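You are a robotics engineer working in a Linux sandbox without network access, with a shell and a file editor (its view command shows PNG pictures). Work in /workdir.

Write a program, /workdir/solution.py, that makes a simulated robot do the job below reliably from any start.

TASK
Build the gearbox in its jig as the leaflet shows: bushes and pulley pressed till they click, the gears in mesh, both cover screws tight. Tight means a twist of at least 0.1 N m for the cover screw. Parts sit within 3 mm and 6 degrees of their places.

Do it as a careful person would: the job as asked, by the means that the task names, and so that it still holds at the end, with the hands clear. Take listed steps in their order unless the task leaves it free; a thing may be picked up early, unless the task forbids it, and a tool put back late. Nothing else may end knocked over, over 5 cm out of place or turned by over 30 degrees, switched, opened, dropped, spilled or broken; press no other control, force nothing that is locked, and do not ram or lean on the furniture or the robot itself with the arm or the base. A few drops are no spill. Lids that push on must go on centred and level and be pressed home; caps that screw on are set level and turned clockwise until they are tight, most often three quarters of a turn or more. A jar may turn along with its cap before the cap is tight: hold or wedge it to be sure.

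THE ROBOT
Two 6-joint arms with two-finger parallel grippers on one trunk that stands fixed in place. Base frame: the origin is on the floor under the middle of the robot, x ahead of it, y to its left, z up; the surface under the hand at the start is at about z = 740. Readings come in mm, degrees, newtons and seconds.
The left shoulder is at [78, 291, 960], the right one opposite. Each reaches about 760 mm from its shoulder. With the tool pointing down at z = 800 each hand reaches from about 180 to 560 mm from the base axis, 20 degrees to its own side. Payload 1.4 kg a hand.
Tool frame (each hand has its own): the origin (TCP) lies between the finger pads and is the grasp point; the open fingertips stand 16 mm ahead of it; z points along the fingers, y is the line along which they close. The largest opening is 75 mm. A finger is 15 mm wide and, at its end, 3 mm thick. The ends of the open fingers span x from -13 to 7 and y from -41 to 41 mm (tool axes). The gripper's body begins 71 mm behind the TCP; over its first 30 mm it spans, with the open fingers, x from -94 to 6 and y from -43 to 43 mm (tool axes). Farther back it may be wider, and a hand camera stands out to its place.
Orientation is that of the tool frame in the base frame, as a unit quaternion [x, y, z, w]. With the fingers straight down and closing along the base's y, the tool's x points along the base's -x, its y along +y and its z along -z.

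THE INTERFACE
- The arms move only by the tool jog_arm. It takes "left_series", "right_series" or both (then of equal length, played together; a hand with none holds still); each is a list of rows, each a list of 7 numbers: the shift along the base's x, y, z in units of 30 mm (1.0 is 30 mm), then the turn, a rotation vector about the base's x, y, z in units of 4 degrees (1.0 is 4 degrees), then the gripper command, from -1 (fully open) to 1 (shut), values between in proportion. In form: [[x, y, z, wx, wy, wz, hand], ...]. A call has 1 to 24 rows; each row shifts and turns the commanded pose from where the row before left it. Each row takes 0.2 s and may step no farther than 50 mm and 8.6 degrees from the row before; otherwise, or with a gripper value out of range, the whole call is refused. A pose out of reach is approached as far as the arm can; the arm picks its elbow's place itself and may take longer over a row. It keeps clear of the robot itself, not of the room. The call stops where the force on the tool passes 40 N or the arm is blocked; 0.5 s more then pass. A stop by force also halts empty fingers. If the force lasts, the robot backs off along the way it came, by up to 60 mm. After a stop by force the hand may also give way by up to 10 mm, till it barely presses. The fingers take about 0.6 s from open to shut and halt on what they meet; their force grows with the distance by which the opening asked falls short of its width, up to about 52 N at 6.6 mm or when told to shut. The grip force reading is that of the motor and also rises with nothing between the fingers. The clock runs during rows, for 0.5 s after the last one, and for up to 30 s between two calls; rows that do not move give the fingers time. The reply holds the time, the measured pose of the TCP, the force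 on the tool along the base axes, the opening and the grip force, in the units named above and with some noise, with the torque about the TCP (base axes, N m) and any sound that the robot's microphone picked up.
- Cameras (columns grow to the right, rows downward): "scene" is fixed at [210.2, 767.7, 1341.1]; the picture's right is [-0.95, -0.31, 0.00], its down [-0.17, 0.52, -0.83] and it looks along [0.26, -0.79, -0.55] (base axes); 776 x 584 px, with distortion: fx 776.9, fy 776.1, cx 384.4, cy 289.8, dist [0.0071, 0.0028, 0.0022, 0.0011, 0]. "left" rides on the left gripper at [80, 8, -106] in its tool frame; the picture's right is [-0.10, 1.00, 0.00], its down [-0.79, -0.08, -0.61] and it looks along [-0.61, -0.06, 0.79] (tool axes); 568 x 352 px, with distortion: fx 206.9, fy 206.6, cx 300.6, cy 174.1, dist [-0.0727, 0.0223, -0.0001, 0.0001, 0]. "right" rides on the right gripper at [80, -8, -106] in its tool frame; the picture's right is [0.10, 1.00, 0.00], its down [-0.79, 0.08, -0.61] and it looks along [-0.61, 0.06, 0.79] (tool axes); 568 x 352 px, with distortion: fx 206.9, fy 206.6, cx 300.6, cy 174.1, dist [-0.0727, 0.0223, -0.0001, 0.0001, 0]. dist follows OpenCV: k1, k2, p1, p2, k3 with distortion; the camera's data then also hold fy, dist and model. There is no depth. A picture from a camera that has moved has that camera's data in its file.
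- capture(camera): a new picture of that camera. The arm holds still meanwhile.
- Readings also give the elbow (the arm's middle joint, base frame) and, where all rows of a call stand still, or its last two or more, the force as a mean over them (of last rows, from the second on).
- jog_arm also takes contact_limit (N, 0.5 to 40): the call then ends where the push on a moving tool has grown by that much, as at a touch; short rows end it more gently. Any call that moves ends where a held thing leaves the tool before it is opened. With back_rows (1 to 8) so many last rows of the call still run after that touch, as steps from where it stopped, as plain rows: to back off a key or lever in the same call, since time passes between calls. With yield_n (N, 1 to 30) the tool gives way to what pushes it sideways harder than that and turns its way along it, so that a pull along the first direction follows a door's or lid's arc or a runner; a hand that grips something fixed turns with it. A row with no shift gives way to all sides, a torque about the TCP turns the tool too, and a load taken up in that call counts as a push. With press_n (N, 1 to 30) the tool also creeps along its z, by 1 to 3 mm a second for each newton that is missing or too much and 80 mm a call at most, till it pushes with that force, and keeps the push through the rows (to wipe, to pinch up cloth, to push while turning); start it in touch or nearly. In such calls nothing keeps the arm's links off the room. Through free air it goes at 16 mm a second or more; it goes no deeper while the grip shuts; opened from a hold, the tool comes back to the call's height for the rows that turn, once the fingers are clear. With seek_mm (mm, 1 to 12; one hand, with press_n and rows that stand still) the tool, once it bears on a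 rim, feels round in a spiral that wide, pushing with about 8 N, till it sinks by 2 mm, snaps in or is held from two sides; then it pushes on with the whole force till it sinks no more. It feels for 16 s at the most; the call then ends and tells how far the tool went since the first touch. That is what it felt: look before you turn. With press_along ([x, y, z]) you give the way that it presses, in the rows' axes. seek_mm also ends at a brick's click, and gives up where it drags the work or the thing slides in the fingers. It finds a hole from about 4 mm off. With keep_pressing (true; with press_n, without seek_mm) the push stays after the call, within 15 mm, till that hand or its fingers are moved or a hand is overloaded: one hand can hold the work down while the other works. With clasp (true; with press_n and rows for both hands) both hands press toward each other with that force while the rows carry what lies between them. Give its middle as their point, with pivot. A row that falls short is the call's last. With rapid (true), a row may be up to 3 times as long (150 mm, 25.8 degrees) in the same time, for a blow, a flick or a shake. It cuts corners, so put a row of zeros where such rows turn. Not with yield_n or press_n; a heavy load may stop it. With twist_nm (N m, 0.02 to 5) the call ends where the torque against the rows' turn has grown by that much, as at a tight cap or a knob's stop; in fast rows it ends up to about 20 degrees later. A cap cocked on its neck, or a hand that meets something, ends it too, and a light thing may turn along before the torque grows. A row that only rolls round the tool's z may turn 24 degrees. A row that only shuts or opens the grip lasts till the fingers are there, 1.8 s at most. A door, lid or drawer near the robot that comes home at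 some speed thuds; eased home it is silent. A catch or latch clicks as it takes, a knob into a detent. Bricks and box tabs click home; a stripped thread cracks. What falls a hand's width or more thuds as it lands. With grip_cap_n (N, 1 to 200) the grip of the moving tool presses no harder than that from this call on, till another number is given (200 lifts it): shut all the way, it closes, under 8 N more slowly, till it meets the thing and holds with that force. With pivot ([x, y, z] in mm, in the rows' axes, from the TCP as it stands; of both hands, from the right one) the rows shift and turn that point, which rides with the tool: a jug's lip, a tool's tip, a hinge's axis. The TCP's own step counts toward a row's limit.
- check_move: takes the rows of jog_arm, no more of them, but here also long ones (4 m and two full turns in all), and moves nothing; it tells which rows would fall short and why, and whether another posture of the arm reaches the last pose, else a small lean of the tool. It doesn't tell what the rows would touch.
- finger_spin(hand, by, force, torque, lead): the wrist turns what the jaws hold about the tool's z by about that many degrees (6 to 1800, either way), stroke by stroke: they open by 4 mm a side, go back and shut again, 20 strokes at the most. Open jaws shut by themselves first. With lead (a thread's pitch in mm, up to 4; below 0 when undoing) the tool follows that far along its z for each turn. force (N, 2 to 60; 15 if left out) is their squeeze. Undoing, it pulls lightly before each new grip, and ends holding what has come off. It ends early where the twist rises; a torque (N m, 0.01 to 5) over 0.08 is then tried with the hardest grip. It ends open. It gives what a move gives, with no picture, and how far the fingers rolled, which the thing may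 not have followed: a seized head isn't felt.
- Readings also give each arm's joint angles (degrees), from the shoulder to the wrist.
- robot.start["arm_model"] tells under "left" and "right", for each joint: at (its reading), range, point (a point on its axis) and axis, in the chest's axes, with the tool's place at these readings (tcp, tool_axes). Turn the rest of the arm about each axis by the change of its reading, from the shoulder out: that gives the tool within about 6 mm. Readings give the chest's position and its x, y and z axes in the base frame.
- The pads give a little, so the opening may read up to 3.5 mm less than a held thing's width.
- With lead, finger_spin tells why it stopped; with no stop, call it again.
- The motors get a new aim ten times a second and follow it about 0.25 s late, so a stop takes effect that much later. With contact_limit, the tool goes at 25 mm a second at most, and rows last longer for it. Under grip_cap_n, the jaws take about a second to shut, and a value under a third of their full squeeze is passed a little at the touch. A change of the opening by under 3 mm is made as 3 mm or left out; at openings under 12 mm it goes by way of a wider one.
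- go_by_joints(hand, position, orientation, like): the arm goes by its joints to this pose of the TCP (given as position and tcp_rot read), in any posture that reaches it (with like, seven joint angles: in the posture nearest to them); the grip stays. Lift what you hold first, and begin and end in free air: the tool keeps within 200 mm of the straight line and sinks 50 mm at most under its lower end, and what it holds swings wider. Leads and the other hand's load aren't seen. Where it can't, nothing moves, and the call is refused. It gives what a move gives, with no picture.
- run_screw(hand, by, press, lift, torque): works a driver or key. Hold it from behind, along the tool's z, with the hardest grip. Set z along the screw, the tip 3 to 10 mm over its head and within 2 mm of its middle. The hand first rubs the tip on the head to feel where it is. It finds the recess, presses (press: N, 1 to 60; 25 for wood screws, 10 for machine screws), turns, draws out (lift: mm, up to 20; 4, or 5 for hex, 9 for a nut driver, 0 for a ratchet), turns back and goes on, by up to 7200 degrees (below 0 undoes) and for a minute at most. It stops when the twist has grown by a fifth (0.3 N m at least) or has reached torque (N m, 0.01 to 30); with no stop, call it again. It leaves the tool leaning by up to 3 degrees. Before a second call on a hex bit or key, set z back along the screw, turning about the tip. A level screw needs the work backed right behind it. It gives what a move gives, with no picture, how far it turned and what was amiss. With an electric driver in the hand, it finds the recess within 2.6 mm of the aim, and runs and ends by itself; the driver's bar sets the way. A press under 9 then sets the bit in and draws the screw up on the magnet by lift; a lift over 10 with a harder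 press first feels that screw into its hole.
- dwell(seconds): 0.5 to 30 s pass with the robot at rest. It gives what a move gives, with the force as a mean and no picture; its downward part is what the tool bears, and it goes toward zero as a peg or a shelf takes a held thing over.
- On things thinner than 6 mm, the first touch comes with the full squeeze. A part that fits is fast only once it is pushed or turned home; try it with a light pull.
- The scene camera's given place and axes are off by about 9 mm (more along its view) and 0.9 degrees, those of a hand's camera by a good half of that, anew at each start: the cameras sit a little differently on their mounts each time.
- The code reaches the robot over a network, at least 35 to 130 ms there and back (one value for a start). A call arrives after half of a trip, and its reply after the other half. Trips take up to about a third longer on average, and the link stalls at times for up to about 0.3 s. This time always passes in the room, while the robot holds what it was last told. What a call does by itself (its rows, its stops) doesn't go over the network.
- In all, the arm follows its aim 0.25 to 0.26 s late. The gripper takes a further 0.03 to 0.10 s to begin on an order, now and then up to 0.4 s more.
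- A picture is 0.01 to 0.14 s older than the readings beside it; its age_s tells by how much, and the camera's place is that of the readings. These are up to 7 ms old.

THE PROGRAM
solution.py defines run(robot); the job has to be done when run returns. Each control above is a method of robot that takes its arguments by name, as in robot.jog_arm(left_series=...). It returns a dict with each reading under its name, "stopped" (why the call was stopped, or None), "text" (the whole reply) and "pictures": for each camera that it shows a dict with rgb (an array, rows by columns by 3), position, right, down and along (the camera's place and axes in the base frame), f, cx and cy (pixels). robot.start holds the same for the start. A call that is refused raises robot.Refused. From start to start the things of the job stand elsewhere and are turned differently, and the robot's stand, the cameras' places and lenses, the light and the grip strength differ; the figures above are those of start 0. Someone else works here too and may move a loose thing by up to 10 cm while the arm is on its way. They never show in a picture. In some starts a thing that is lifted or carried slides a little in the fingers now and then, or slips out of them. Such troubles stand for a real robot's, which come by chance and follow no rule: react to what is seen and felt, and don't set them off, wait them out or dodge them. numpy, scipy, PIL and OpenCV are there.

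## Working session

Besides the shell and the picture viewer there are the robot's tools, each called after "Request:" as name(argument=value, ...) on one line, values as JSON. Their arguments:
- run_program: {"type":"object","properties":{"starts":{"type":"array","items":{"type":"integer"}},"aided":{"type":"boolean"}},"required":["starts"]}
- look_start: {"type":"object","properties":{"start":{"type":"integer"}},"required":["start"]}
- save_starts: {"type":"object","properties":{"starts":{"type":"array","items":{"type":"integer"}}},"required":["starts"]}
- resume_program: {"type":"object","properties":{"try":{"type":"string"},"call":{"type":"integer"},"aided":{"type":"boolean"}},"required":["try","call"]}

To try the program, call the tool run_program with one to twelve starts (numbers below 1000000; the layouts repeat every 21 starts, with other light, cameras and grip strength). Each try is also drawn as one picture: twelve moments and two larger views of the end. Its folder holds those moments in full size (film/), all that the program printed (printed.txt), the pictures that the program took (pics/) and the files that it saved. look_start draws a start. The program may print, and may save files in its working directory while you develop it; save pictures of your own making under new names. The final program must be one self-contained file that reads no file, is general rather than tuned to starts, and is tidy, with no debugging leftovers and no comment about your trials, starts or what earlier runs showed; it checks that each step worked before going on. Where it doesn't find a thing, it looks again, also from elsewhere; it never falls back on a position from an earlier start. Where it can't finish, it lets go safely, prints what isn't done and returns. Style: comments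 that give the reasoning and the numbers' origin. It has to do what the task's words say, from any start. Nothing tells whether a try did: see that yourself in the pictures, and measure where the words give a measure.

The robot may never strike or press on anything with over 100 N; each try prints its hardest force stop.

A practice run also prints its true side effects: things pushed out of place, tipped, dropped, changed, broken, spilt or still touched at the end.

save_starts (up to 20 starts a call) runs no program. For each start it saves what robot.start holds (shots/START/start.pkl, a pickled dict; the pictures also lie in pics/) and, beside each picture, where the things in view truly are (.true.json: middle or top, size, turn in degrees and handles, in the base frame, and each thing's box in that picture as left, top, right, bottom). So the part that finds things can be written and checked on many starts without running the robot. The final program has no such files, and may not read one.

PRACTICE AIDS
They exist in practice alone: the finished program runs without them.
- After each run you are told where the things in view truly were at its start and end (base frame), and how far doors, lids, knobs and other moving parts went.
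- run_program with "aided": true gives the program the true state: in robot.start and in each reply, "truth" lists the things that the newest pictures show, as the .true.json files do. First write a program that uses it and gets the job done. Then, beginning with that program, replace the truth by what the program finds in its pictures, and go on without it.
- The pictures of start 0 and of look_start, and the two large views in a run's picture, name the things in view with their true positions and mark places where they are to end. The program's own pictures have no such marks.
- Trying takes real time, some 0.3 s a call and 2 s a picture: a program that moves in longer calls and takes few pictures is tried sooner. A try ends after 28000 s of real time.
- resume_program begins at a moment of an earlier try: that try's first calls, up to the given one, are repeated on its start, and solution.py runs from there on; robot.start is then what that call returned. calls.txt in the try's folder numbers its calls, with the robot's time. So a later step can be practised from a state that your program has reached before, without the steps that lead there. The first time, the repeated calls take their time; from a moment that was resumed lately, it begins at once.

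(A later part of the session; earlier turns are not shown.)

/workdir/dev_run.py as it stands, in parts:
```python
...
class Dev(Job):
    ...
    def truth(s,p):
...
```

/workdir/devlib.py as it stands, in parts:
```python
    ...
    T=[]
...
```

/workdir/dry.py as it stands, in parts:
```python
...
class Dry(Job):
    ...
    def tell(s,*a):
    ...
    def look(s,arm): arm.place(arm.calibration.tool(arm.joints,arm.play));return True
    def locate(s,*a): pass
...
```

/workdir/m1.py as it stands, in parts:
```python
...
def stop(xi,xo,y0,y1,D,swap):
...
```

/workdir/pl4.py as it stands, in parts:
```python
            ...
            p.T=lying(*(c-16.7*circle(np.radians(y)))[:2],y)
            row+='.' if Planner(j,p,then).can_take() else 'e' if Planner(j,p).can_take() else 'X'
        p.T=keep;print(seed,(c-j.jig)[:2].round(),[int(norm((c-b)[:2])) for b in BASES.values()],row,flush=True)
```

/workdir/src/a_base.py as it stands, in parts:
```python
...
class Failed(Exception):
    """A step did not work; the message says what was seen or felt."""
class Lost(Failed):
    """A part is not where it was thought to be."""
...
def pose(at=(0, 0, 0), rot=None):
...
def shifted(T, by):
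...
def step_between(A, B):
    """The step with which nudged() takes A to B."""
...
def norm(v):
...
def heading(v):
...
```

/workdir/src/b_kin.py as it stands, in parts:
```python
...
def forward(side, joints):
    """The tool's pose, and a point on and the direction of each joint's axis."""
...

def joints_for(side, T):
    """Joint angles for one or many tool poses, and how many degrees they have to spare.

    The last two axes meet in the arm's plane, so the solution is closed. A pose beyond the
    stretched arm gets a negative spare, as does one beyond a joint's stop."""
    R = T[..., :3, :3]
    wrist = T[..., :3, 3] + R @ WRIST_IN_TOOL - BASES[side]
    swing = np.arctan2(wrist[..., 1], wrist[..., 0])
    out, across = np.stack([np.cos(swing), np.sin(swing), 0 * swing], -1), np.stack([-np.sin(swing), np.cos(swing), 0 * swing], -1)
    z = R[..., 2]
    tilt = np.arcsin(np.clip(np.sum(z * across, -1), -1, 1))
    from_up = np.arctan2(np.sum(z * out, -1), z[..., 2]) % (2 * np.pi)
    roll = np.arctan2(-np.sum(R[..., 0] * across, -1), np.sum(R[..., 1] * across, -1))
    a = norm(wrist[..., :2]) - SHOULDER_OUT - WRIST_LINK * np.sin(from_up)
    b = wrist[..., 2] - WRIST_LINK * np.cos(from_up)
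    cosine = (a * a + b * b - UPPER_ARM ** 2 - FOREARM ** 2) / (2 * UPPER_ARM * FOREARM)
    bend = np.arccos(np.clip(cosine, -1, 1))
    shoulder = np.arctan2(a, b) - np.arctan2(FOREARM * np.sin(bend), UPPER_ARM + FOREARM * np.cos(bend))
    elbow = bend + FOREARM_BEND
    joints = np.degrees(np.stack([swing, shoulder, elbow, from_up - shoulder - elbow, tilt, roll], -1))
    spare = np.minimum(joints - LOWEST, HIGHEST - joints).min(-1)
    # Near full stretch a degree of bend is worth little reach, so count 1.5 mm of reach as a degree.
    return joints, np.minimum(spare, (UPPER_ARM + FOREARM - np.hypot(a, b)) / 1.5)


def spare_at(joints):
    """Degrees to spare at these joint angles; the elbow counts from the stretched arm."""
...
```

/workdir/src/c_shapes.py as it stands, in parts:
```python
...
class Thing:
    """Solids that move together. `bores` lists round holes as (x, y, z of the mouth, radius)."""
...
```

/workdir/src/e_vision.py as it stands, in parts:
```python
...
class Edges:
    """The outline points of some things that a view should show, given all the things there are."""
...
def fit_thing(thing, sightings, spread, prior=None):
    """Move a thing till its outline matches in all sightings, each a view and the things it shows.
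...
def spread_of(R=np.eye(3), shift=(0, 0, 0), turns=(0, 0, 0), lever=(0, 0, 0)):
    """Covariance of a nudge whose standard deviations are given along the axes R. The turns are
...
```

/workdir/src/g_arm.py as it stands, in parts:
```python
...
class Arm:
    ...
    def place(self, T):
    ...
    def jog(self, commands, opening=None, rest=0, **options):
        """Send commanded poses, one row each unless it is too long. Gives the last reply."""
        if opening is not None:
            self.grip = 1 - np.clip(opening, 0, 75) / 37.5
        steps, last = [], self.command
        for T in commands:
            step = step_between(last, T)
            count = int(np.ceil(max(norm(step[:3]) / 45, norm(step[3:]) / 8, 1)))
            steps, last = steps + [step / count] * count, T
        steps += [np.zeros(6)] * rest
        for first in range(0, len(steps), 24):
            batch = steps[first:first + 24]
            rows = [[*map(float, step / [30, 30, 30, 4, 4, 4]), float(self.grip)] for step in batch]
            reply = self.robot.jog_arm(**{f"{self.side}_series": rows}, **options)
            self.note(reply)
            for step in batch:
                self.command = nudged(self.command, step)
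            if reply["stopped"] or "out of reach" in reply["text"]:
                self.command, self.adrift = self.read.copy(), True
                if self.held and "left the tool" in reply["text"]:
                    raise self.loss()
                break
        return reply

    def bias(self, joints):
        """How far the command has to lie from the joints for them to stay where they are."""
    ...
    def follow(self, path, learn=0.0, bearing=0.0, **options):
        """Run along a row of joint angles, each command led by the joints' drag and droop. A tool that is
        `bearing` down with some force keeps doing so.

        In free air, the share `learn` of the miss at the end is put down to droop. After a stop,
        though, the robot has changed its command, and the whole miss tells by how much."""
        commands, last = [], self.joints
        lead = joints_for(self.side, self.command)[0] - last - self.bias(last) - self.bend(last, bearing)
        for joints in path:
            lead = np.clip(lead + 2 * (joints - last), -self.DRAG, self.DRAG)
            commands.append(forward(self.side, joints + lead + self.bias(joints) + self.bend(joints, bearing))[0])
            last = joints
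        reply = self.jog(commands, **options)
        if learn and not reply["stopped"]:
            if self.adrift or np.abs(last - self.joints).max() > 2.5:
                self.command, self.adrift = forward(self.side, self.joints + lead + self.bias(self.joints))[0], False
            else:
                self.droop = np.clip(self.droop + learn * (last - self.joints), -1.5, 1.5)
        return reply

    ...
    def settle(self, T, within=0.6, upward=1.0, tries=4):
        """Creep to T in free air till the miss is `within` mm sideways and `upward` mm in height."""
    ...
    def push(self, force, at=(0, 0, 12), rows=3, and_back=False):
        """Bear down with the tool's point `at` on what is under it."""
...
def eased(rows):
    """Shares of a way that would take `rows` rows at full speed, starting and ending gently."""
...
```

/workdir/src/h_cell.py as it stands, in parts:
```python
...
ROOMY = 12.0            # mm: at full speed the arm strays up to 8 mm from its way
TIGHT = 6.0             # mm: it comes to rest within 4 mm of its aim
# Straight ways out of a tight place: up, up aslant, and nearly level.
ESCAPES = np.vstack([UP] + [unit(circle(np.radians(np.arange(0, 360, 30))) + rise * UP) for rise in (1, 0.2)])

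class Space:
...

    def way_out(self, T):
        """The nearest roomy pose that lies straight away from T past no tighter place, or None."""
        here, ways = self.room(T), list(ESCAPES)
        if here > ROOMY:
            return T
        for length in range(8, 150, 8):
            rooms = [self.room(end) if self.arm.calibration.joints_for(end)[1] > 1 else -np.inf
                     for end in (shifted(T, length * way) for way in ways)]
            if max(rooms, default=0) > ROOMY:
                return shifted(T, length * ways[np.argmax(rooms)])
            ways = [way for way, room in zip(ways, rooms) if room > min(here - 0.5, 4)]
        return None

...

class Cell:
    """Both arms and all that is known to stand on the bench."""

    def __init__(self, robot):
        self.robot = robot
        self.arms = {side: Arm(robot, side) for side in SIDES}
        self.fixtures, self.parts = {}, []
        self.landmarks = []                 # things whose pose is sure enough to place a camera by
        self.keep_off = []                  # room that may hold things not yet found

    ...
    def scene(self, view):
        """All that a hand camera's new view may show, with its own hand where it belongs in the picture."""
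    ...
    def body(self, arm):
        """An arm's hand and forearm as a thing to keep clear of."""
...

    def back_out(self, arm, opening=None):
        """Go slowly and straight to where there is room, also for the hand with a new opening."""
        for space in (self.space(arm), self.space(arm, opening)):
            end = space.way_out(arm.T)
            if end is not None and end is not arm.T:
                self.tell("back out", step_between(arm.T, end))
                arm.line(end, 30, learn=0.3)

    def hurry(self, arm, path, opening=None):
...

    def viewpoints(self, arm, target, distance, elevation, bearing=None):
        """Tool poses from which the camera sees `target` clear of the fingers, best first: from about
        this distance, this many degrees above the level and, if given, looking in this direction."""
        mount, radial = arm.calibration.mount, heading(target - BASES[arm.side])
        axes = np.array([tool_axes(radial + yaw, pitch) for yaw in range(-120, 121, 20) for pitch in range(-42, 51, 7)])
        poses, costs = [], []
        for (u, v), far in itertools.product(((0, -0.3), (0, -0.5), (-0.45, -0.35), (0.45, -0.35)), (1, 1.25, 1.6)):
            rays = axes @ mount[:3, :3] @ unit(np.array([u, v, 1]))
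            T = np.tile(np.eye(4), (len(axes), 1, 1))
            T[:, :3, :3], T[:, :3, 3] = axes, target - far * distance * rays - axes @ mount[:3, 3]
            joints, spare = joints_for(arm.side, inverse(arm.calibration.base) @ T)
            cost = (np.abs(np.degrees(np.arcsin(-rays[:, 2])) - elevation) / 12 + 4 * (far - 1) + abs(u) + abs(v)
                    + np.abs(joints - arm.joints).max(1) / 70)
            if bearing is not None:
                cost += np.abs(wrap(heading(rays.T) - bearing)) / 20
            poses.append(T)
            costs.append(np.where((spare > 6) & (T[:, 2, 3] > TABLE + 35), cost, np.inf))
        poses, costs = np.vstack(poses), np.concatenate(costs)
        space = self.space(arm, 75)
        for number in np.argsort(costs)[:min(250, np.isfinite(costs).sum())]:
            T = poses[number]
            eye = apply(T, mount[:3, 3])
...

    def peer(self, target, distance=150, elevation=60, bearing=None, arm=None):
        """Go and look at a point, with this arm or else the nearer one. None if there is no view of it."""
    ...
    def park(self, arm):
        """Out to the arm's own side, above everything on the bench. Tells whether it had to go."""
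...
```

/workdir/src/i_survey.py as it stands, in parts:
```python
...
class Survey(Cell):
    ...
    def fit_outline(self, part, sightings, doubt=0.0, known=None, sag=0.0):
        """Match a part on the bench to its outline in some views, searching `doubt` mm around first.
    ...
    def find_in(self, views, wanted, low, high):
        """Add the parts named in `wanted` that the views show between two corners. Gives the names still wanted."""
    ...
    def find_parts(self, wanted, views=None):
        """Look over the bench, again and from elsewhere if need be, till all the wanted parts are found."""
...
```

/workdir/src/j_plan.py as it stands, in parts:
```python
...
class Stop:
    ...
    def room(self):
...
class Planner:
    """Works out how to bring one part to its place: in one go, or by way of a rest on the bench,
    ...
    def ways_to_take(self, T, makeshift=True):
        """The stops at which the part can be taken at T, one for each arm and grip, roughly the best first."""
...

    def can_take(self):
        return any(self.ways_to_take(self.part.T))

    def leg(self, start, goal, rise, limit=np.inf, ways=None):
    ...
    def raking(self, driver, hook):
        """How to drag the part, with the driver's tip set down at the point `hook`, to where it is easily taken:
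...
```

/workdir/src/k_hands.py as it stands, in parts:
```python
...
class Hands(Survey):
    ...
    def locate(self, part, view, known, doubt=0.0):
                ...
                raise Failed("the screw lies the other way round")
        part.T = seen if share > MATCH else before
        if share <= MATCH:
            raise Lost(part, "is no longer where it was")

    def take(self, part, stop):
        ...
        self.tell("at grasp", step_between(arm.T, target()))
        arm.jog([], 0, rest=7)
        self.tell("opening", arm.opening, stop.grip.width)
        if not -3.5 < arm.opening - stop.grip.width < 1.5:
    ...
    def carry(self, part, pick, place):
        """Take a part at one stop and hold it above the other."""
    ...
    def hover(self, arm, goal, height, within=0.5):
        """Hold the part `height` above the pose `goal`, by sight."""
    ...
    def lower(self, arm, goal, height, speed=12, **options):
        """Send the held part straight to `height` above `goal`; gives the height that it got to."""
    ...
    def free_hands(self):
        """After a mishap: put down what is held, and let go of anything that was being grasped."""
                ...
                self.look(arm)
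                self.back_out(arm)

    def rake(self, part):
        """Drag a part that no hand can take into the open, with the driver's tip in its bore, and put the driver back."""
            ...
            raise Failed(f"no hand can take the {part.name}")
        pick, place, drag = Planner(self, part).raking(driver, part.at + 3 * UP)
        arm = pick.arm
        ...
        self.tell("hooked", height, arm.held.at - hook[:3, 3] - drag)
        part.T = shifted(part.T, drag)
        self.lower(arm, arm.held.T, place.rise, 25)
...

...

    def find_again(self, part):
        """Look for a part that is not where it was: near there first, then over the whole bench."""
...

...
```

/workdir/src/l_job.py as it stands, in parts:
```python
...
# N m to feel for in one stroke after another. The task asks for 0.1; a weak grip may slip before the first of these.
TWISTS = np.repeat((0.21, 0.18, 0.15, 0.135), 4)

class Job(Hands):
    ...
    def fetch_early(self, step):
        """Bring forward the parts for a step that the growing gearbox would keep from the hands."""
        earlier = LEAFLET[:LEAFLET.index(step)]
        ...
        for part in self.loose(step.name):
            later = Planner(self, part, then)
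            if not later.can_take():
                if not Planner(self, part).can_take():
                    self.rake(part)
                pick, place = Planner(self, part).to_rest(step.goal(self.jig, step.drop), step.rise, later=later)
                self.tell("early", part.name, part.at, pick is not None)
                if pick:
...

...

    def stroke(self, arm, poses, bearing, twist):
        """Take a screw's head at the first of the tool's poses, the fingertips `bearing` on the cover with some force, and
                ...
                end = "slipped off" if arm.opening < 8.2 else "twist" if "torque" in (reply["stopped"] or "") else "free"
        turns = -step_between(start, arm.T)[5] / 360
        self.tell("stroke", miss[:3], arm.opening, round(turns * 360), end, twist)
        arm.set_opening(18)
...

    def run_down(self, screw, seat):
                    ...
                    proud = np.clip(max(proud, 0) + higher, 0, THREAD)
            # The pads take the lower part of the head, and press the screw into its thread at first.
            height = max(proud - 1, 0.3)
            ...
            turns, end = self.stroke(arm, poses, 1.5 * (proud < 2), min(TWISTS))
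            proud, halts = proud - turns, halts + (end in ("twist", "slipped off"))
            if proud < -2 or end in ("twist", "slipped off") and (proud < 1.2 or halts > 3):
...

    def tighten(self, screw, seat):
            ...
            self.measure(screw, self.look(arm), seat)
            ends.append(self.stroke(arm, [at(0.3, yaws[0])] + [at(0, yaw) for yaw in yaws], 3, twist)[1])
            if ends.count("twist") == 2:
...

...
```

```bash
cd /workdir; cat > /tmp/ed.py <<'E'
def sub(f,a,b,n=1):
    p='/workdir/src/'+f+'.py';s=open(p).read();assert s.count(a)==n,(f,a[:60],s.count(a));open(p,'w').write(s.replace(a,b))
def between(f,a,z,b):
    p='/workdir/src/'+f+'.py';s=open(p).read();i=s.index(a);j=s.index(z,i) if z else len(s);open(p,'w').write(s[:i]+b+s[j:])
E
cp /tmp/ed.py ed.py; python - <<'E'
from ed import *
# trunk
sub('b_kin','''def joints_for(side, T):''','''def off_trunk(T):
    """How many mm tool poses keep wrist and camera ahead of where check_move reports the robot's own body."""
    return T[..., 0, 3] + np.minimum(T[..., 0, :3] @ WRIST_IN_TOOL - 235, T[..., 0, :3] @ (80, 0, -120) - 185)


def joints_for(side, T):''')
sub('b_kin','''stretched arm gets a negative spare, as does one beyond a joint's stop."""''','''stretched arm gets a negative spare, as does one beyond a joint's stop or too near the trunk."""''')
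sub('b_kin','''np.minimum(spare, (UPPER_ARM + FOREARM - np.hypot(a, b)) / 1.5)''','''np.minimum(spare, np.minimum(UPPER_ARM + FOREARM - np.hypot(a, b), off_trunk(T)) / 1.5)''')
# drift
between('g_arm','''            else:
                self.droop = np.clip''','''        return reply

    def line(''','''            else:
                # Droop stays within about a degree. What goes beyond is the robot's own count of the command, which drifts.
                wanted = self.droop + learn * (last - self.joints)
                self.droop = np.clip(wanted, -1.2, 1.2)
                if (wanted != self.droop).any():
                    self.command = forward(self.side, joints_for(self.side, self.command)[0] - wanted + self.droop)[0]
''')
# routes
sub('h_cell','''TIGHT = 6.0             # mm: it comes to rest within 4 mm of its aim
''','''TIGHT = 6.0             # mm: it comes to rest within 4 mm of its aim
WIDE = 26.0             # mm: enough to swing the joints any way for a start
''')
between('h_cell','    def way_out(self, T):','class Cell:','''    def way_out(self, T, wanted=ROOMY):
        """The nearest pose with the wanted room that lies straight away from T past no tighter place, or None."""
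        here, ways = self.room(T), list(ESCAPES)
        if here > wanted:
            return T
        for length in range(8, 150, 8):
            rooms = [self.room(end) if self.arm.calibration.joints_for(end)[1] > 1 else -np.inf
                     for end in (shifted(T, length * way) for way in ways)]
            if max(rooms, default=0) > max(wanted, ROOMY):
                return shifted(T, length * ways[np.argmax(rooms)])
            ways = [way for way, room in zip(ways, rooms) if room > min(here - 0.5, 4)]
        return None

    def route(self, T, origin=None):
        """Joint angles along a clear way to T from where the arm is, or from the pose `origin`; or None. The joints
        move in step, and in the middle of the way the shoulder lifts and the elbow folds as far as is needed."""
        calibration = self.arm.calibration
        start, goal = self.arm.joints if origin is None else calibration.joints_for(origin)[0], calibration.joints_for(T)[0]
        tool = lambda joints: calibration.tool(joints, self.arm.play)
        ends = [max(self.room(tool(joints)), 3) - 1.5 for joints in (start, goal)]
        share = np.linspace(0, 1, 41)
        for lift, fold, steep in ((0, 0, 1), (4, 0, 2), (8, 2, 2), (14, 5, 2), (14, 5, 5), (22, 10, 3), (22, 10, 7), (22, 30, 5),
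                                  (32, 20, 4), (32, 20, 9), (32, 0, 9), (45, 40, 9), (26, 26, 9), (26, 38, 12)):
            arch = np.minimum(1, steep * np.sin(np.pi * share))[:, None] * [0, -lift, fold, 0, 0, 0]
            onward = np.clip(0.5 + (share - 0.5) * (1 + 0.05 * (steep - 1)), 0, 1)
            path = start + onward[:, None] * (goal - start) + arch
            poses = np.array([tool(joints) for joints in path])
            steps = np.array([step_between(a, b) for a, b in zip(poses, poses[1:])])
            gone = np.r_[0, np.cumsum(np.maximum(norm(steps[:, :3]), 4.5 * norm(steps[:, 3:])) + 1e-6)]
            along = lambda mm: np.array([np.interp(mm, gone, column) for column in path.T]).T
            checks = np.arange(8, gone[-1], 12)
            # Near both ends the arm is slow and needs less room. Higher up, the trunk leaves more of it.
            needs = np.minimum(ROOMY, np.minimum(ends[0] + checks / 5, ends[1] + (gone[-1] - checks) / 5))
            if (off_trunk(poses) > -15 - (poses[:, 2, 3] - TABLE) / 5).all() \\
                    and all(spare_at(joints) > 0 and self.room(tool(joints)) > need for joints, need in zip(along(checks), needs)):
                return along(eased(gone[-1] / 32) * gone[-1])
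        return None


''')
between('h_cell','    def back_out(self','    def viewpoints(','''    def ways_out(self, arm, opening, wanted):
        """The poses through which the arm gets straight to the wanted room, also for the hand with a new opening."""
        poses = [arm.T]
        for space in (self.space(arm), self.space(arm, opening)):
            end = space.way_out(poses[-1], wanted)
            if end is not None and end is not poses[-1]:
                poses.append(end)
        return poses

    def back_out(self, arm, opening=None, wanted=ROOMY):
        for end in self.ways_out(arm, opening, wanted)[1:]:
            self.tell("back out", step_between(arm.T, end))
            arm.line(end, 30, learn=0.3)

    def travel(self, arm, T, opening=None, by_way_of_park=True):
        """Go to T: fast where there is room, and slowly and straight out of and into a tight place."""
        space, tried = self.space(arm, opening), []
        for out, into in ((TIGHT, TIGHT), (ROOMY, TIGHT), (TIGHT, ROOMY), (ROOMY, ROOMY), (WIDE, ROOMY), (ROOMY, WIDE), (WIDE, WIDE)):
            origin, entry = self.ways_out(arm, opening, out)[-1], space.way_out(T, into)
            if entry is None or any(np.allclose(pair, (origin, entry)) for pair in tried):
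                continue
            tried.append((origin, entry))
            path = space.route(entry, origin)
            if path is not None:
                break
        else:
            if by_way_of_park and self.park(arm):
                return self.travel(arm, T, opening, False)
            raise Failed(f"there is no clear way for the {arm.side} arm")
        self.back_out(arm, opening, out)
        reply = arm.follow(path, learn=0.15, opening=opening)
        if reply["stopped"]:
            raise Failed(f"the {arm.side} arm was stopped on its way: {reply['stopped']}")
        if entry is not T:
            self.tell("entry", step_between(T, entry))
            self.look(arm)
            arm.settle(entry, 2, 2, 1)
            arm.line(T, 25, learn=0.3)

''')
sub('h_cell','''        self.back_out(arm)
        self.hurry(arm, self.space(arm).route(arm.calibration.tool(joints, arm.play)))
''','''        self.travel(arm, arm.calibration.tool(joints, arm.play), by_way_of_park=False)
''')
# planning
sub('j_plan','''    def can_take(self):
        return any(self.ways_to_take(self.part.T))
''','''    def cost_to_take(self):
        return min((stop.grip.cost + stop.cost for stop in itertools.islice(self.ways_to_take(self.part.T), 12)), default=np.inf)
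''')
between('l_job','''            later = Planner(self, part, then)''','''                pick, place = Planner(self, part).to_rest''','''            later = Planner(self, part, then)
            cost_now, cost_later = Planner(self, part).cost_to_take(), later.cost_to_take()
            if cost_later == np.inf or cost_later > cost_now + 1.5:
                if cost_now == np.inf:
                    self.rake(part)
''')
sub('l_job','that the growing gearbox would keep from the hands','that the growing gearbox would make hard to take')
# hands
sub('k_hands','''        part.T = seen if share > MATCH else before
        if share <= MATCH:
            raise Lost(part, "is no longer where it was")''','''        # A bright screw on a light bench shows less of its outline than the other parts.
        there = share > MATCH - 0.1 * (part.name == "screw")
        part.T = seen if there else before
        if not there:
            raise Lost(part, "is no longer where it was")''')
sub('k_hands','''        arm.jog([], 0, rest=7)
''','''        if norm(arm.at - target()[:3, 3]) > 4:
            raise Failed(f"the hand does not get to the {part.name}")
        arm.jog([], 0, rest=7)
''')
between('k_hands','''        pick, place, drag = Planner(self, part).raking''','''        part.T = shifted(part.T, drag)''','''        pick, place, drag = Planner(self, part).raking(driver, part.at)
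        arm = pick.arm
        self.tell("===== rake", part.name, drag)
        self.carry(driver, pick, place)
        self.locate(part, self.look(arm), part.T, 6)
        hook = pose(part.at, place.part_T[:3, :3])
        self.hover(arm, hook, part.high[2] + 4, 1.0)
        # The tip slides on the bench: from any higher it would topple a bush.
        height = self.lower(arm, hook, -2)
        self.lower(arm, shifted(hook, drag), min(height, 3) - 2, 15)
        self.tell("hooked", height, arm.held.at - hook[:3, 3] - drag)
''')
between('k_hands','    def find_again(self, part):',None,'''    def find_again(self):
        """Look for the parts that are not where they were: near there first, then over the whole bench."""
        near = np.r_[self.missing[0].at[:2], TABLE]
        self.keep_off = [Thing("part", [box((-130, 130), (-130, 130), (0, 27), UNKNOWN)], pose(near))]
        views = [view for view in (self.peer(near, 240, 70), self.peer(near, 200, 50)) if view]
        # On its way a part may have pushed others aside.
        for other in [other for other in self.parts if other.at[2] < TABLE + 3 and norm(other.at - near) < 200]:
            seen, before = [(view, self.things + view.hands) for view in views], other.T
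            gone = sum(len(Edges(view, [other], scene, 1.5)) for view, scene in seen) > 40 and self.fit_outline(other, seen, 4) < 0.3
            other.T = before
            if gone:
                self.tell("  neighbour gone", other.name, self.truth(other))
                self.parts.remove(other)
                self.missing.append(other)
        known, (low, high) = len(self.parts), self.jig[:2] + OUR_SIDE
        try:
            wanted = self.find_in(views, [part.name for part in self.missing], np.maximum(near[:2] - 160, low), np.minimum(near[:2] + 160, high))
            if wanted:
                self.find_parts(wanted)
        finally:
            for part in self.parts[known:]:
                old = next(other for other in self.missing if other.name == part.name)
                self.missing.remove(old)
                # A grasp that has failed will fail again if the part has not moved.
                part.attempts = old.attempts if norm(part.centre - old.centre) < 15 else []
                self.tell("found again", part.name, near, self.truth(part))
        self.keep_off = []

    def find_in_rack(self, part):
        """A shaft, or the driver, that slips from the fingers as it is drawn out falls back into its hole."""
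        home = pose(self.jig + RACK[part.name][0])
        for aside in (0, 50, -50):
            part.T = home
            view = self.peer(part.centre, 170, 30, heading(home[:3, 3]) + aside)
            if view and fit_thing(part, [(view, self.scene(view))], spread_of(shift=(0.7, 0.7, 1), turns=(1, 1, 0))) > MATCH:
                part.T = home
                return True
        return False

    def persist(self, work, *arguments):
        """Do some work, and try it again after putting right what went wrong."""
        trouble = None
        for _ in range(7):
            try:
                if trouble:
                    self.free_hands()
                if isinstance(trouble, Lost) and not (trouble.part.name in RACK and self.find_in_rack(trouble.part)):
                    self.parts.remove(trouble.part)
                    self.missing.append(trouble.part)
                if self.missing:
                    self.find_again()
                return work(*arguments)
            except Failed as failure:
                trouble = failure
                self.tell("LOST" if isinstance(trouble, Lost) else "FAILED", trouble)
        raise trouble
''')
sub('h_cell','''        self.fixtures, self.parts = {}, []
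''','''        self.fixtures, self.parts = {}, []
        self.missing = []                   # parts that are no longer where they were
''')
# screws
sub('l_job','TWISTS = np.repeat((0.21, 0.18, 0.15, 0.135), 4)','TWISTS = np.repeat((0.21, 0.18, 0.15, 0.135, 0.12), 3)')
between('l_job','    def stroke(self','''        turns = -step_between''','''    def stroke(self, arm, poses, bearing, twist, slack=1.6):
        """Take a screw's head at the first of the tool's poses, or up to `slack` mm higher, the fingertips `bearing` on the
        cover with some force. Turn it through the other poses, or till the `twist` is reached, which the robot
        reckons about the axis of the first row. Gives the turns made and how the stroke ended."""
        arm.settle(shifted(poses[0], 2 * UP), 1, 1.5, 3)
        arm.line(poses[0], 8)
        if bearing:
            arm.push(bearing, rows=2)
        miss, start, end = step_between(poses[0], arm.T), arm.T, "missed"
        if norm(miss[:2]) < 2.6 and miss[2] < slack:
            arm.jog([], 0, rest=4)
            if 8.4 < arm.opening < 11:
                reply = arm.follow([arm.calibration.joints_for(T)[0] for T in poses[1:]], bearing=bearing, twist_nm=float(twist))
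                end = "slipped off" if arm.opening < 8.2 else "twist" if "torque" in (reply["stopped"] or "") else "free"
''')
sub('l_job','self.tell("stroke", miss[:3], arm.opening, round(turns * 360), end, twist)','self.tell("stroke", miss[:3], arm.opening, arm.droop, round(turns * 360), end, twist)')
between('l_job','''            # The pads take the lower part''','''            proud, halts = proud - turns''','''            # The pads reach down past the head, and press the screw into its thread at first.
            height = max(proud - 2.5, 0.3)
            poses = [at(height, yaws[0])] + [at(height - (1 if proud > 5 else 0.3), yaw) for yaw in yaws[1:]]
            turns, end = self.stroke(arm, poses, 1.5 * (proud < 2), 0.15, max(proud + 1 - height, 1.6))
''')
sub('l_job','[at(0.3, yaws[0])] + [at(0, yaw) for yaw in yaws], 3, twist)','[at(0.3, yaws[0])] + [at(0, yaw) for yaw in yaws[1:]], 3, twist)')
E
grep -n "hurry\|can_take" src/*.py *.py | grep -v '^ex\|^aid' | head; sed -i 's/Planner(j,p,then).can_take()/Planner(j,p,then).cost_to_take()<np.inf/; s/Planner(j,p).can_take()/Planner(j,p).cost_to_take()<np.inf/' pl4.py
export OMP_NUM_THREADS=1; (timeout 560 python dry.py 0 11 real > d0.txt 2>&1 &) ; timeout 560 python dry.py 11 21 real > d1.txt 2>&1; sleep 25; cat d0.txt d1.txt | sed -E 's/\|(ste|sho|bla|cre)[^|]*//g' | cut -c1-260
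```

```text
pl4.py:10:            row+='.' if Planner(j,p,then).can_take() else 'e' if Planner(j,p).can_take() else 'X'
0 L0 OK |EARLY|scr l45|cas r40~^|bus l40~|bus l25|bus l25|pin l40|spa l30|blu r35|cov l30^^|scr l-30|[l25/150]|[l15/35]|scr l-30|[r30/105]|[r20/35]|pul l30 t572 short0 cpu32
1 L1 OK |cas l35^|bus l35~|bus r40|bus r35|pin r50^~|spa r40|blu r35|cov l10^|cov l60~^^|scr l30|scr r-30|[l35/90]|[l30/35]|scr r25|scr l-20|[r40/90]|[r30/35]|pul l40 t635 short0 cpu53
2 L2 OK |RAKE bush 60|dri r50~|EARLY|bus r45~|cas l35^|bus l40~|bus r35|bus r40~|pin l40|spa r35|blu r35|cov r50^^|scr r25|scr l-30|[l40/90]|[l30/35]|scr r-30|[r35/105]|[r25/35]|pul l45 t634 short0 cpu33
3 L3 OK |cas r50^|bus l35~|bus r40|bus r35~|pin l25|spa l40|blu l30|cov l30^^|scr l-25|[l25/135]|[l15/35]|scr r5|scr l-30|[l35/105]|[l25/35]|pul l30~ t564 short1 cpu41
4 L4 OK |cas l10^|bus l35~|bus l20|bus l20|pin l25|spa l25|blu l20|cov l25^^|scr l10|[l25/165]|[l10/35]|scr r-15|[l25/150]|[l15/35]|pul l15~ t496 short0 cpu25
5 L5 OK |EARLY|pul r30|cas r25~^|bus l25~|bus r20|bus l25|pin r25|spa r20|blu l35|cov l30^^|scr r-30!2.8^~|[l25/150]|[l10/35]|scr r-25|[r25/150]|[r10/35]|pul l25 t558 short0 cpu32
6 L6 OK |cas l15^|bus l30~|bus l20|bus l20|pin l20|spa r35^|blu l35|cov l15^^|scr l15|scr r-30|[l25/165]|[l10/35]|scr r-35|[r25/150]|[r15/35]|pul l25 t564 short0 cpu31
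7 L7 OK |RAKE pinion 60|dri r60|EARLY|pin r45~|cas r35~^|bus r40~|bus l45|bus r40|pin r40~~|spa r35|blu r35|cov l60^^|scr l40~|scr r-25|[l40/75]|[l35/35]|scr r25~|scr l-25|[r35/90]|[r30/35]|pul l50 t679 short0 cpu36
8 L8 OK |cas r20^|bus l30~|bus r20|bus r15|pin r30|spa r20|blu r30|cov r35^^|scr r-20|[l30/135]|[l15/35]|scr r35|scr l-30|[r25/165]|[r10/35]|pul l30 t553 short0 cpu39
9 L9 OK |EARLY|scr r45|cas l40^|bus l30~|bus r30|bus r40~^|pin l30|spa l40|blu r30|cov l40^^|scr l-30|[l30/120]|[l20/35]|scr r0^~|scr r-30|[r30/120]|[r20/35]|pul r35 t592 short0 cpu52
10 L10 OK |cas r30^|bus l45~|bus r30|bus r30|pin r40~~|spa r30|blu r45~|cov l45^|cov r60~^^|scr l40|scr r-30|[r40/90]|[r30/35]|scr r20|scr r-25|[r30/105]|[r20/35]|pul r35~ t609 short0 cpu40
11 L11 OK |cas r40^|bus l45~|bus r35|bus r25|pin l35|spa l40|spa r30|blu l50|cov l45^^|scr r45!2.4|scr l-30|[l30/120]|[l20/35]|scr r5|scr l-30|[r30/120]|[r20/35]|pul l40 t658 short0 cpu50
12 L12 OK |cas l30^|bus l35~|bus l30|bus l30|pin l30|spa l30|blu l30|cov l35^^|scr r-20|[l25/135]|[l15/35]|scr r-20|[r30/105]|[r25/35]|pul l25 t510 short0 cpu23
13 L13 OK |cas r30^|bus r35~|bus r25|bus r20|pin r35|spa r20|blu r20|cov l45^^|scr r10|scr r-30|[l30/105]|[l20/35]|scr r0|scr r-30|[r25/165]|[r10/35]|pul l40 t559 short0 cpu37
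14 L14 OK |EARLY|scr r35|cas r25~^|bus r25~|bus r20|bus r20|pin r25|spa r20|blu r30|cov l55^^|scr l25|scr r-30|[r30/105]|[r20/35]|scr r-30|[r25/150]|[r15/35]|pul l40 t549 short0 cpu34
15 L15 OK |cas l30^|bus l25~|bus l30|bus l30|pin l35|spa l30|blu r50|cov l30^^|scr r45~^|scr l-30|[l25/150]|[l15/35]|scr r40^~|scr l-30|[r30/105]|[r25/35]|pul l35 t620 short0 cpu48
16 L16 OK |EARLY|scr r45!2.7|cas r45~^|bus r50~|bus r30|bus r40~|pin r35|spa r45|blu r30|cov l60^^|scr l-30|[r40/75]|[r35/35]|scr l-20|[r30/105]|[r20/35]|pul l45 t576 short0 cpu37
17 L17 OK |cas r25^|bus l30~|bus r0^~|bus r-5~~^~|pin r20|spa r20|blu r30|cov r30^^|scr r15~|scr l-30|[r25/135]|[r15/35]|scr r20|scr r-30~|[r25/165]|[r10/35]|pul l35 t579 short0 cpu77
18 L18 OK |cas r30^|bus r35~|bus r30|bus r35|pin r35|spa r30|blu r40~|cov l60^^|scr r20|scr l-30|[l40/90]|[l35/35]|scr r35^|scr l-25|[r35/105]|[r25/35]|pul r35 t569 short0 cpu49
19 L19 OK |EARLY|spa l40|cas l15~^|bus l35~|bus l25|bus l20|pin l35~~|spa l25|blu l25|cov l20^^|scr r20|scr l-30|[l25/165]|[l10/35]|scr l-10|scr r-25|[r25/150]|[r15/35]|pul r35 t595 short1 cpu52
20 L20 OK |RAKE bush 80|dri r45~|EARLY|bus r45~|cas r35^|bus l35~|bus r35|bus r50~|pin l40|spa r35|blu r45~^~|cov l60^^|scr r-25|[l40/90]|[l30/35]|scr r40|scr l-25|[r35/90]|[r30/35]|pul r40~~ t668 short0 cpu45
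```

```bash
cd /workdir; ls; cat solution.py; wc -l src/*.py; cat dev_run.py
```

```text
__pycache__
aid.py
ba.py
cal1.py
cal2.py
cal3.py
cal_0.pkl
cal_1.pkl
cal_19.pkl
cal_5.pkl
cmpcol.py
collect.py
crop.py
d0.txt
d1.txt
d2.txt
data0.py
data1.py
data2.py
data3.py
data4.py
dev.py
dev_run.py
devlib.py
drv.py
drv2.py
drv3.py
dry.py
ed.py
ex1.py
ex10.py
ex11.py
ex12.py
ex13.py
ex14.py
ex15.py
ex16.py
ex17.py
ex18.py
ex2.py
ex3.py
ex4.py
ex5.py
ex6.py
ex7.py
ex8.py
ex9.py
fake.py
fing.py
fingers.pkl
fit_finger.py
fitbox.py
jumps.py
kin0.py
labels.pkl
lag.py
lay.py
lay2.py
m0.py
m1.py
m2.py
m3.py
m4.py
mont.py
near.py
old_colours.py
pics
pl1.py
pl2.py
pl3.py
pl4.py
plot.py
poses0.pkl
poses1.pkl
resurvey.py
runs
samples.pkl
scr.py
sh.py
sh2.py
shots
show.py
solution.py
src
src_bak_033
src_bak_ctx10
src_bak_ctx6
src_bak_ctx8
start0
startviews.pkl
t.py
t_find.py
t_leaf.py
t_ok.py
t_ok2.py
t_ok3.py
t_slide.py
tries.py
v
views.py
yawlog.py
import sys; sys.path.insert(0,'/workdir')
from dev_run import run
    99 src/a_base.py
    63 src/b_kin.py
   131 src/c_shapes.py
    45 src/d_colours.py
   323 src/e_vision.py
   148 src/f_world.py
   249 src/g_arm.py
   251 src/h_cell.py
   151 src/i_survey.py
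   234 src/j_plan.py
   303 src/k_hands.py
   269 src/l_job.py
  2266 total
"""runs the job from src with logging; truth (if aided) is only logged"""
import sys,os,pickle,time,traceback; sys.path.insert(0,'/workdir/src')
from l_job import *
np.set_printoptions(linewidth=220,suppress=True,precision=1)
KIND={'gearbox case':'case','gearbox cover':'cover','flanged bush':'bush','cream double gear':'cream gear','brass pinion':'pinion','gear spacer':'spacer','cover screw':'screw','red pulley':'pulley','red cross screwdriver':'driver'}
def log(*a):
    with open('log.txt','a') as f: print(*[round(float(x),2) if isinstance(x,(float,np.floating)) else x for x in a],file=f)
class Spy:
    cap=2000
    def __init__(s,robot): s.r=robot;s.start=robot.start;s.Refused=robot.Refused;s.known={};s.n=0;s.pics=0;s.truth=robot.start.get('truth');s.t=0
    def __getattr__(s,name):
        def f(**k):
            r=getattr(s.r,name)(**k);s.n+=1;s.last=r;s.t=r.get('time_s',s.t)
            if r.get('truth'): s.truth=r['truth']
            if s.t>s.cap: raise TimeoutError
            if name=='capture': s.pics+=1
            else:
                h=[l for l in r['text'].split('\n') if l.startswith('heard') or 'out of reach' in l]
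                if h or r['stopped']: log('  !!',s.n,*h,(r['stopped'] or '')[:110])
            return r
        return f
JIG={0:(540,40),12:(540,40),15:(540,40),1:(590,-10),2:(590,-10),20:(590,-10),3:(540,90),4:(490,90),5:(490,-10),6:(490,40),19:(490,40),7:(590,-60),16:(590,-60),18:(590,-60),8:(490,-60),17:(490,-60),9:(540,-10),11:(540,-10),10:(590,-110),13:(540,-60),14:(540,-110)}
class Dev(Job):
    @property
    def off(s): return s.jig-[*JIG[int(os.getcwd().split('start')[-1])%21],740]
    def tell(s,*a):
        if a[0]=='look' and (a[2] and norm(a[4][:3])<1.5 or a[3]<25): return
        if a[0] in('candidate','fingers'): return
        log(*a,*(['#%d t%.0f cpu%.0f'%(s.robot.n,s.robot.t,time.process_time())] if a[0] in('=====','LOST','FAILED','strokes','jig','===== rake','===== aside') else []))
    def truth(s,p):
        ts=[t for t in s.robot.truth or [] if KIND.get(t['name'],t['name'])==p.name]
        if not ts: return 'est %s'%p.centre
        t=min(ts,key=lambda t:norm(np.array(t['centre'])+s.off-p.centre))
        return 'true %s tilt %s yaw %s | err %s lean %.1f'%(np.array(t['centre']),t.get('tilt'),t.get('yaw'),p.centre-s.off-t['centre'],lean(p.T))
    def describe(s,st):
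        T=st.T;yaw=heading(np.cross(T[:3,1],UP));p=np.degrees(np.arctan2(T[:3,2]@circle(np.radians(yaw)),-T[2,2]))
        return '%s y%d p%d at%s room%.1f least%.1f'%(st.arm.side[0],yaw,round(p),T[:3,3].round(),st.room,st.least)
    def look(s,arm):
        v=super().look(arm)
        with open('log.pkl','ab') as f: pickle.dump(dict(name='%d'%s.robot.n,count=s.robot.pics,pic={k:x for k,x in s.robot.last['pictures'][arm.side].items() if k!='rgb'},side=arm.side,T=v.T,opening=arm.opening,mount=arm.calibration.mount,jig=s.jig,truth=s.robot.truth,held=arm.held and arm.held.name,parts=[(p.name,p.T.copy()) for p in s.parts]),f)
        return v
def run(robot):
    j=Dev(Spy(robot))
    try: j.build()
    except Exception: log(traceback.format_exc());print('EXC')
    log('END calls',j.robot.n,'pics',j.robot.pics,'t',j.robot.t,'cpu',time.process_time(),'MB',__import__('resource').getrusage(0).ru_maxrss//1024)
```

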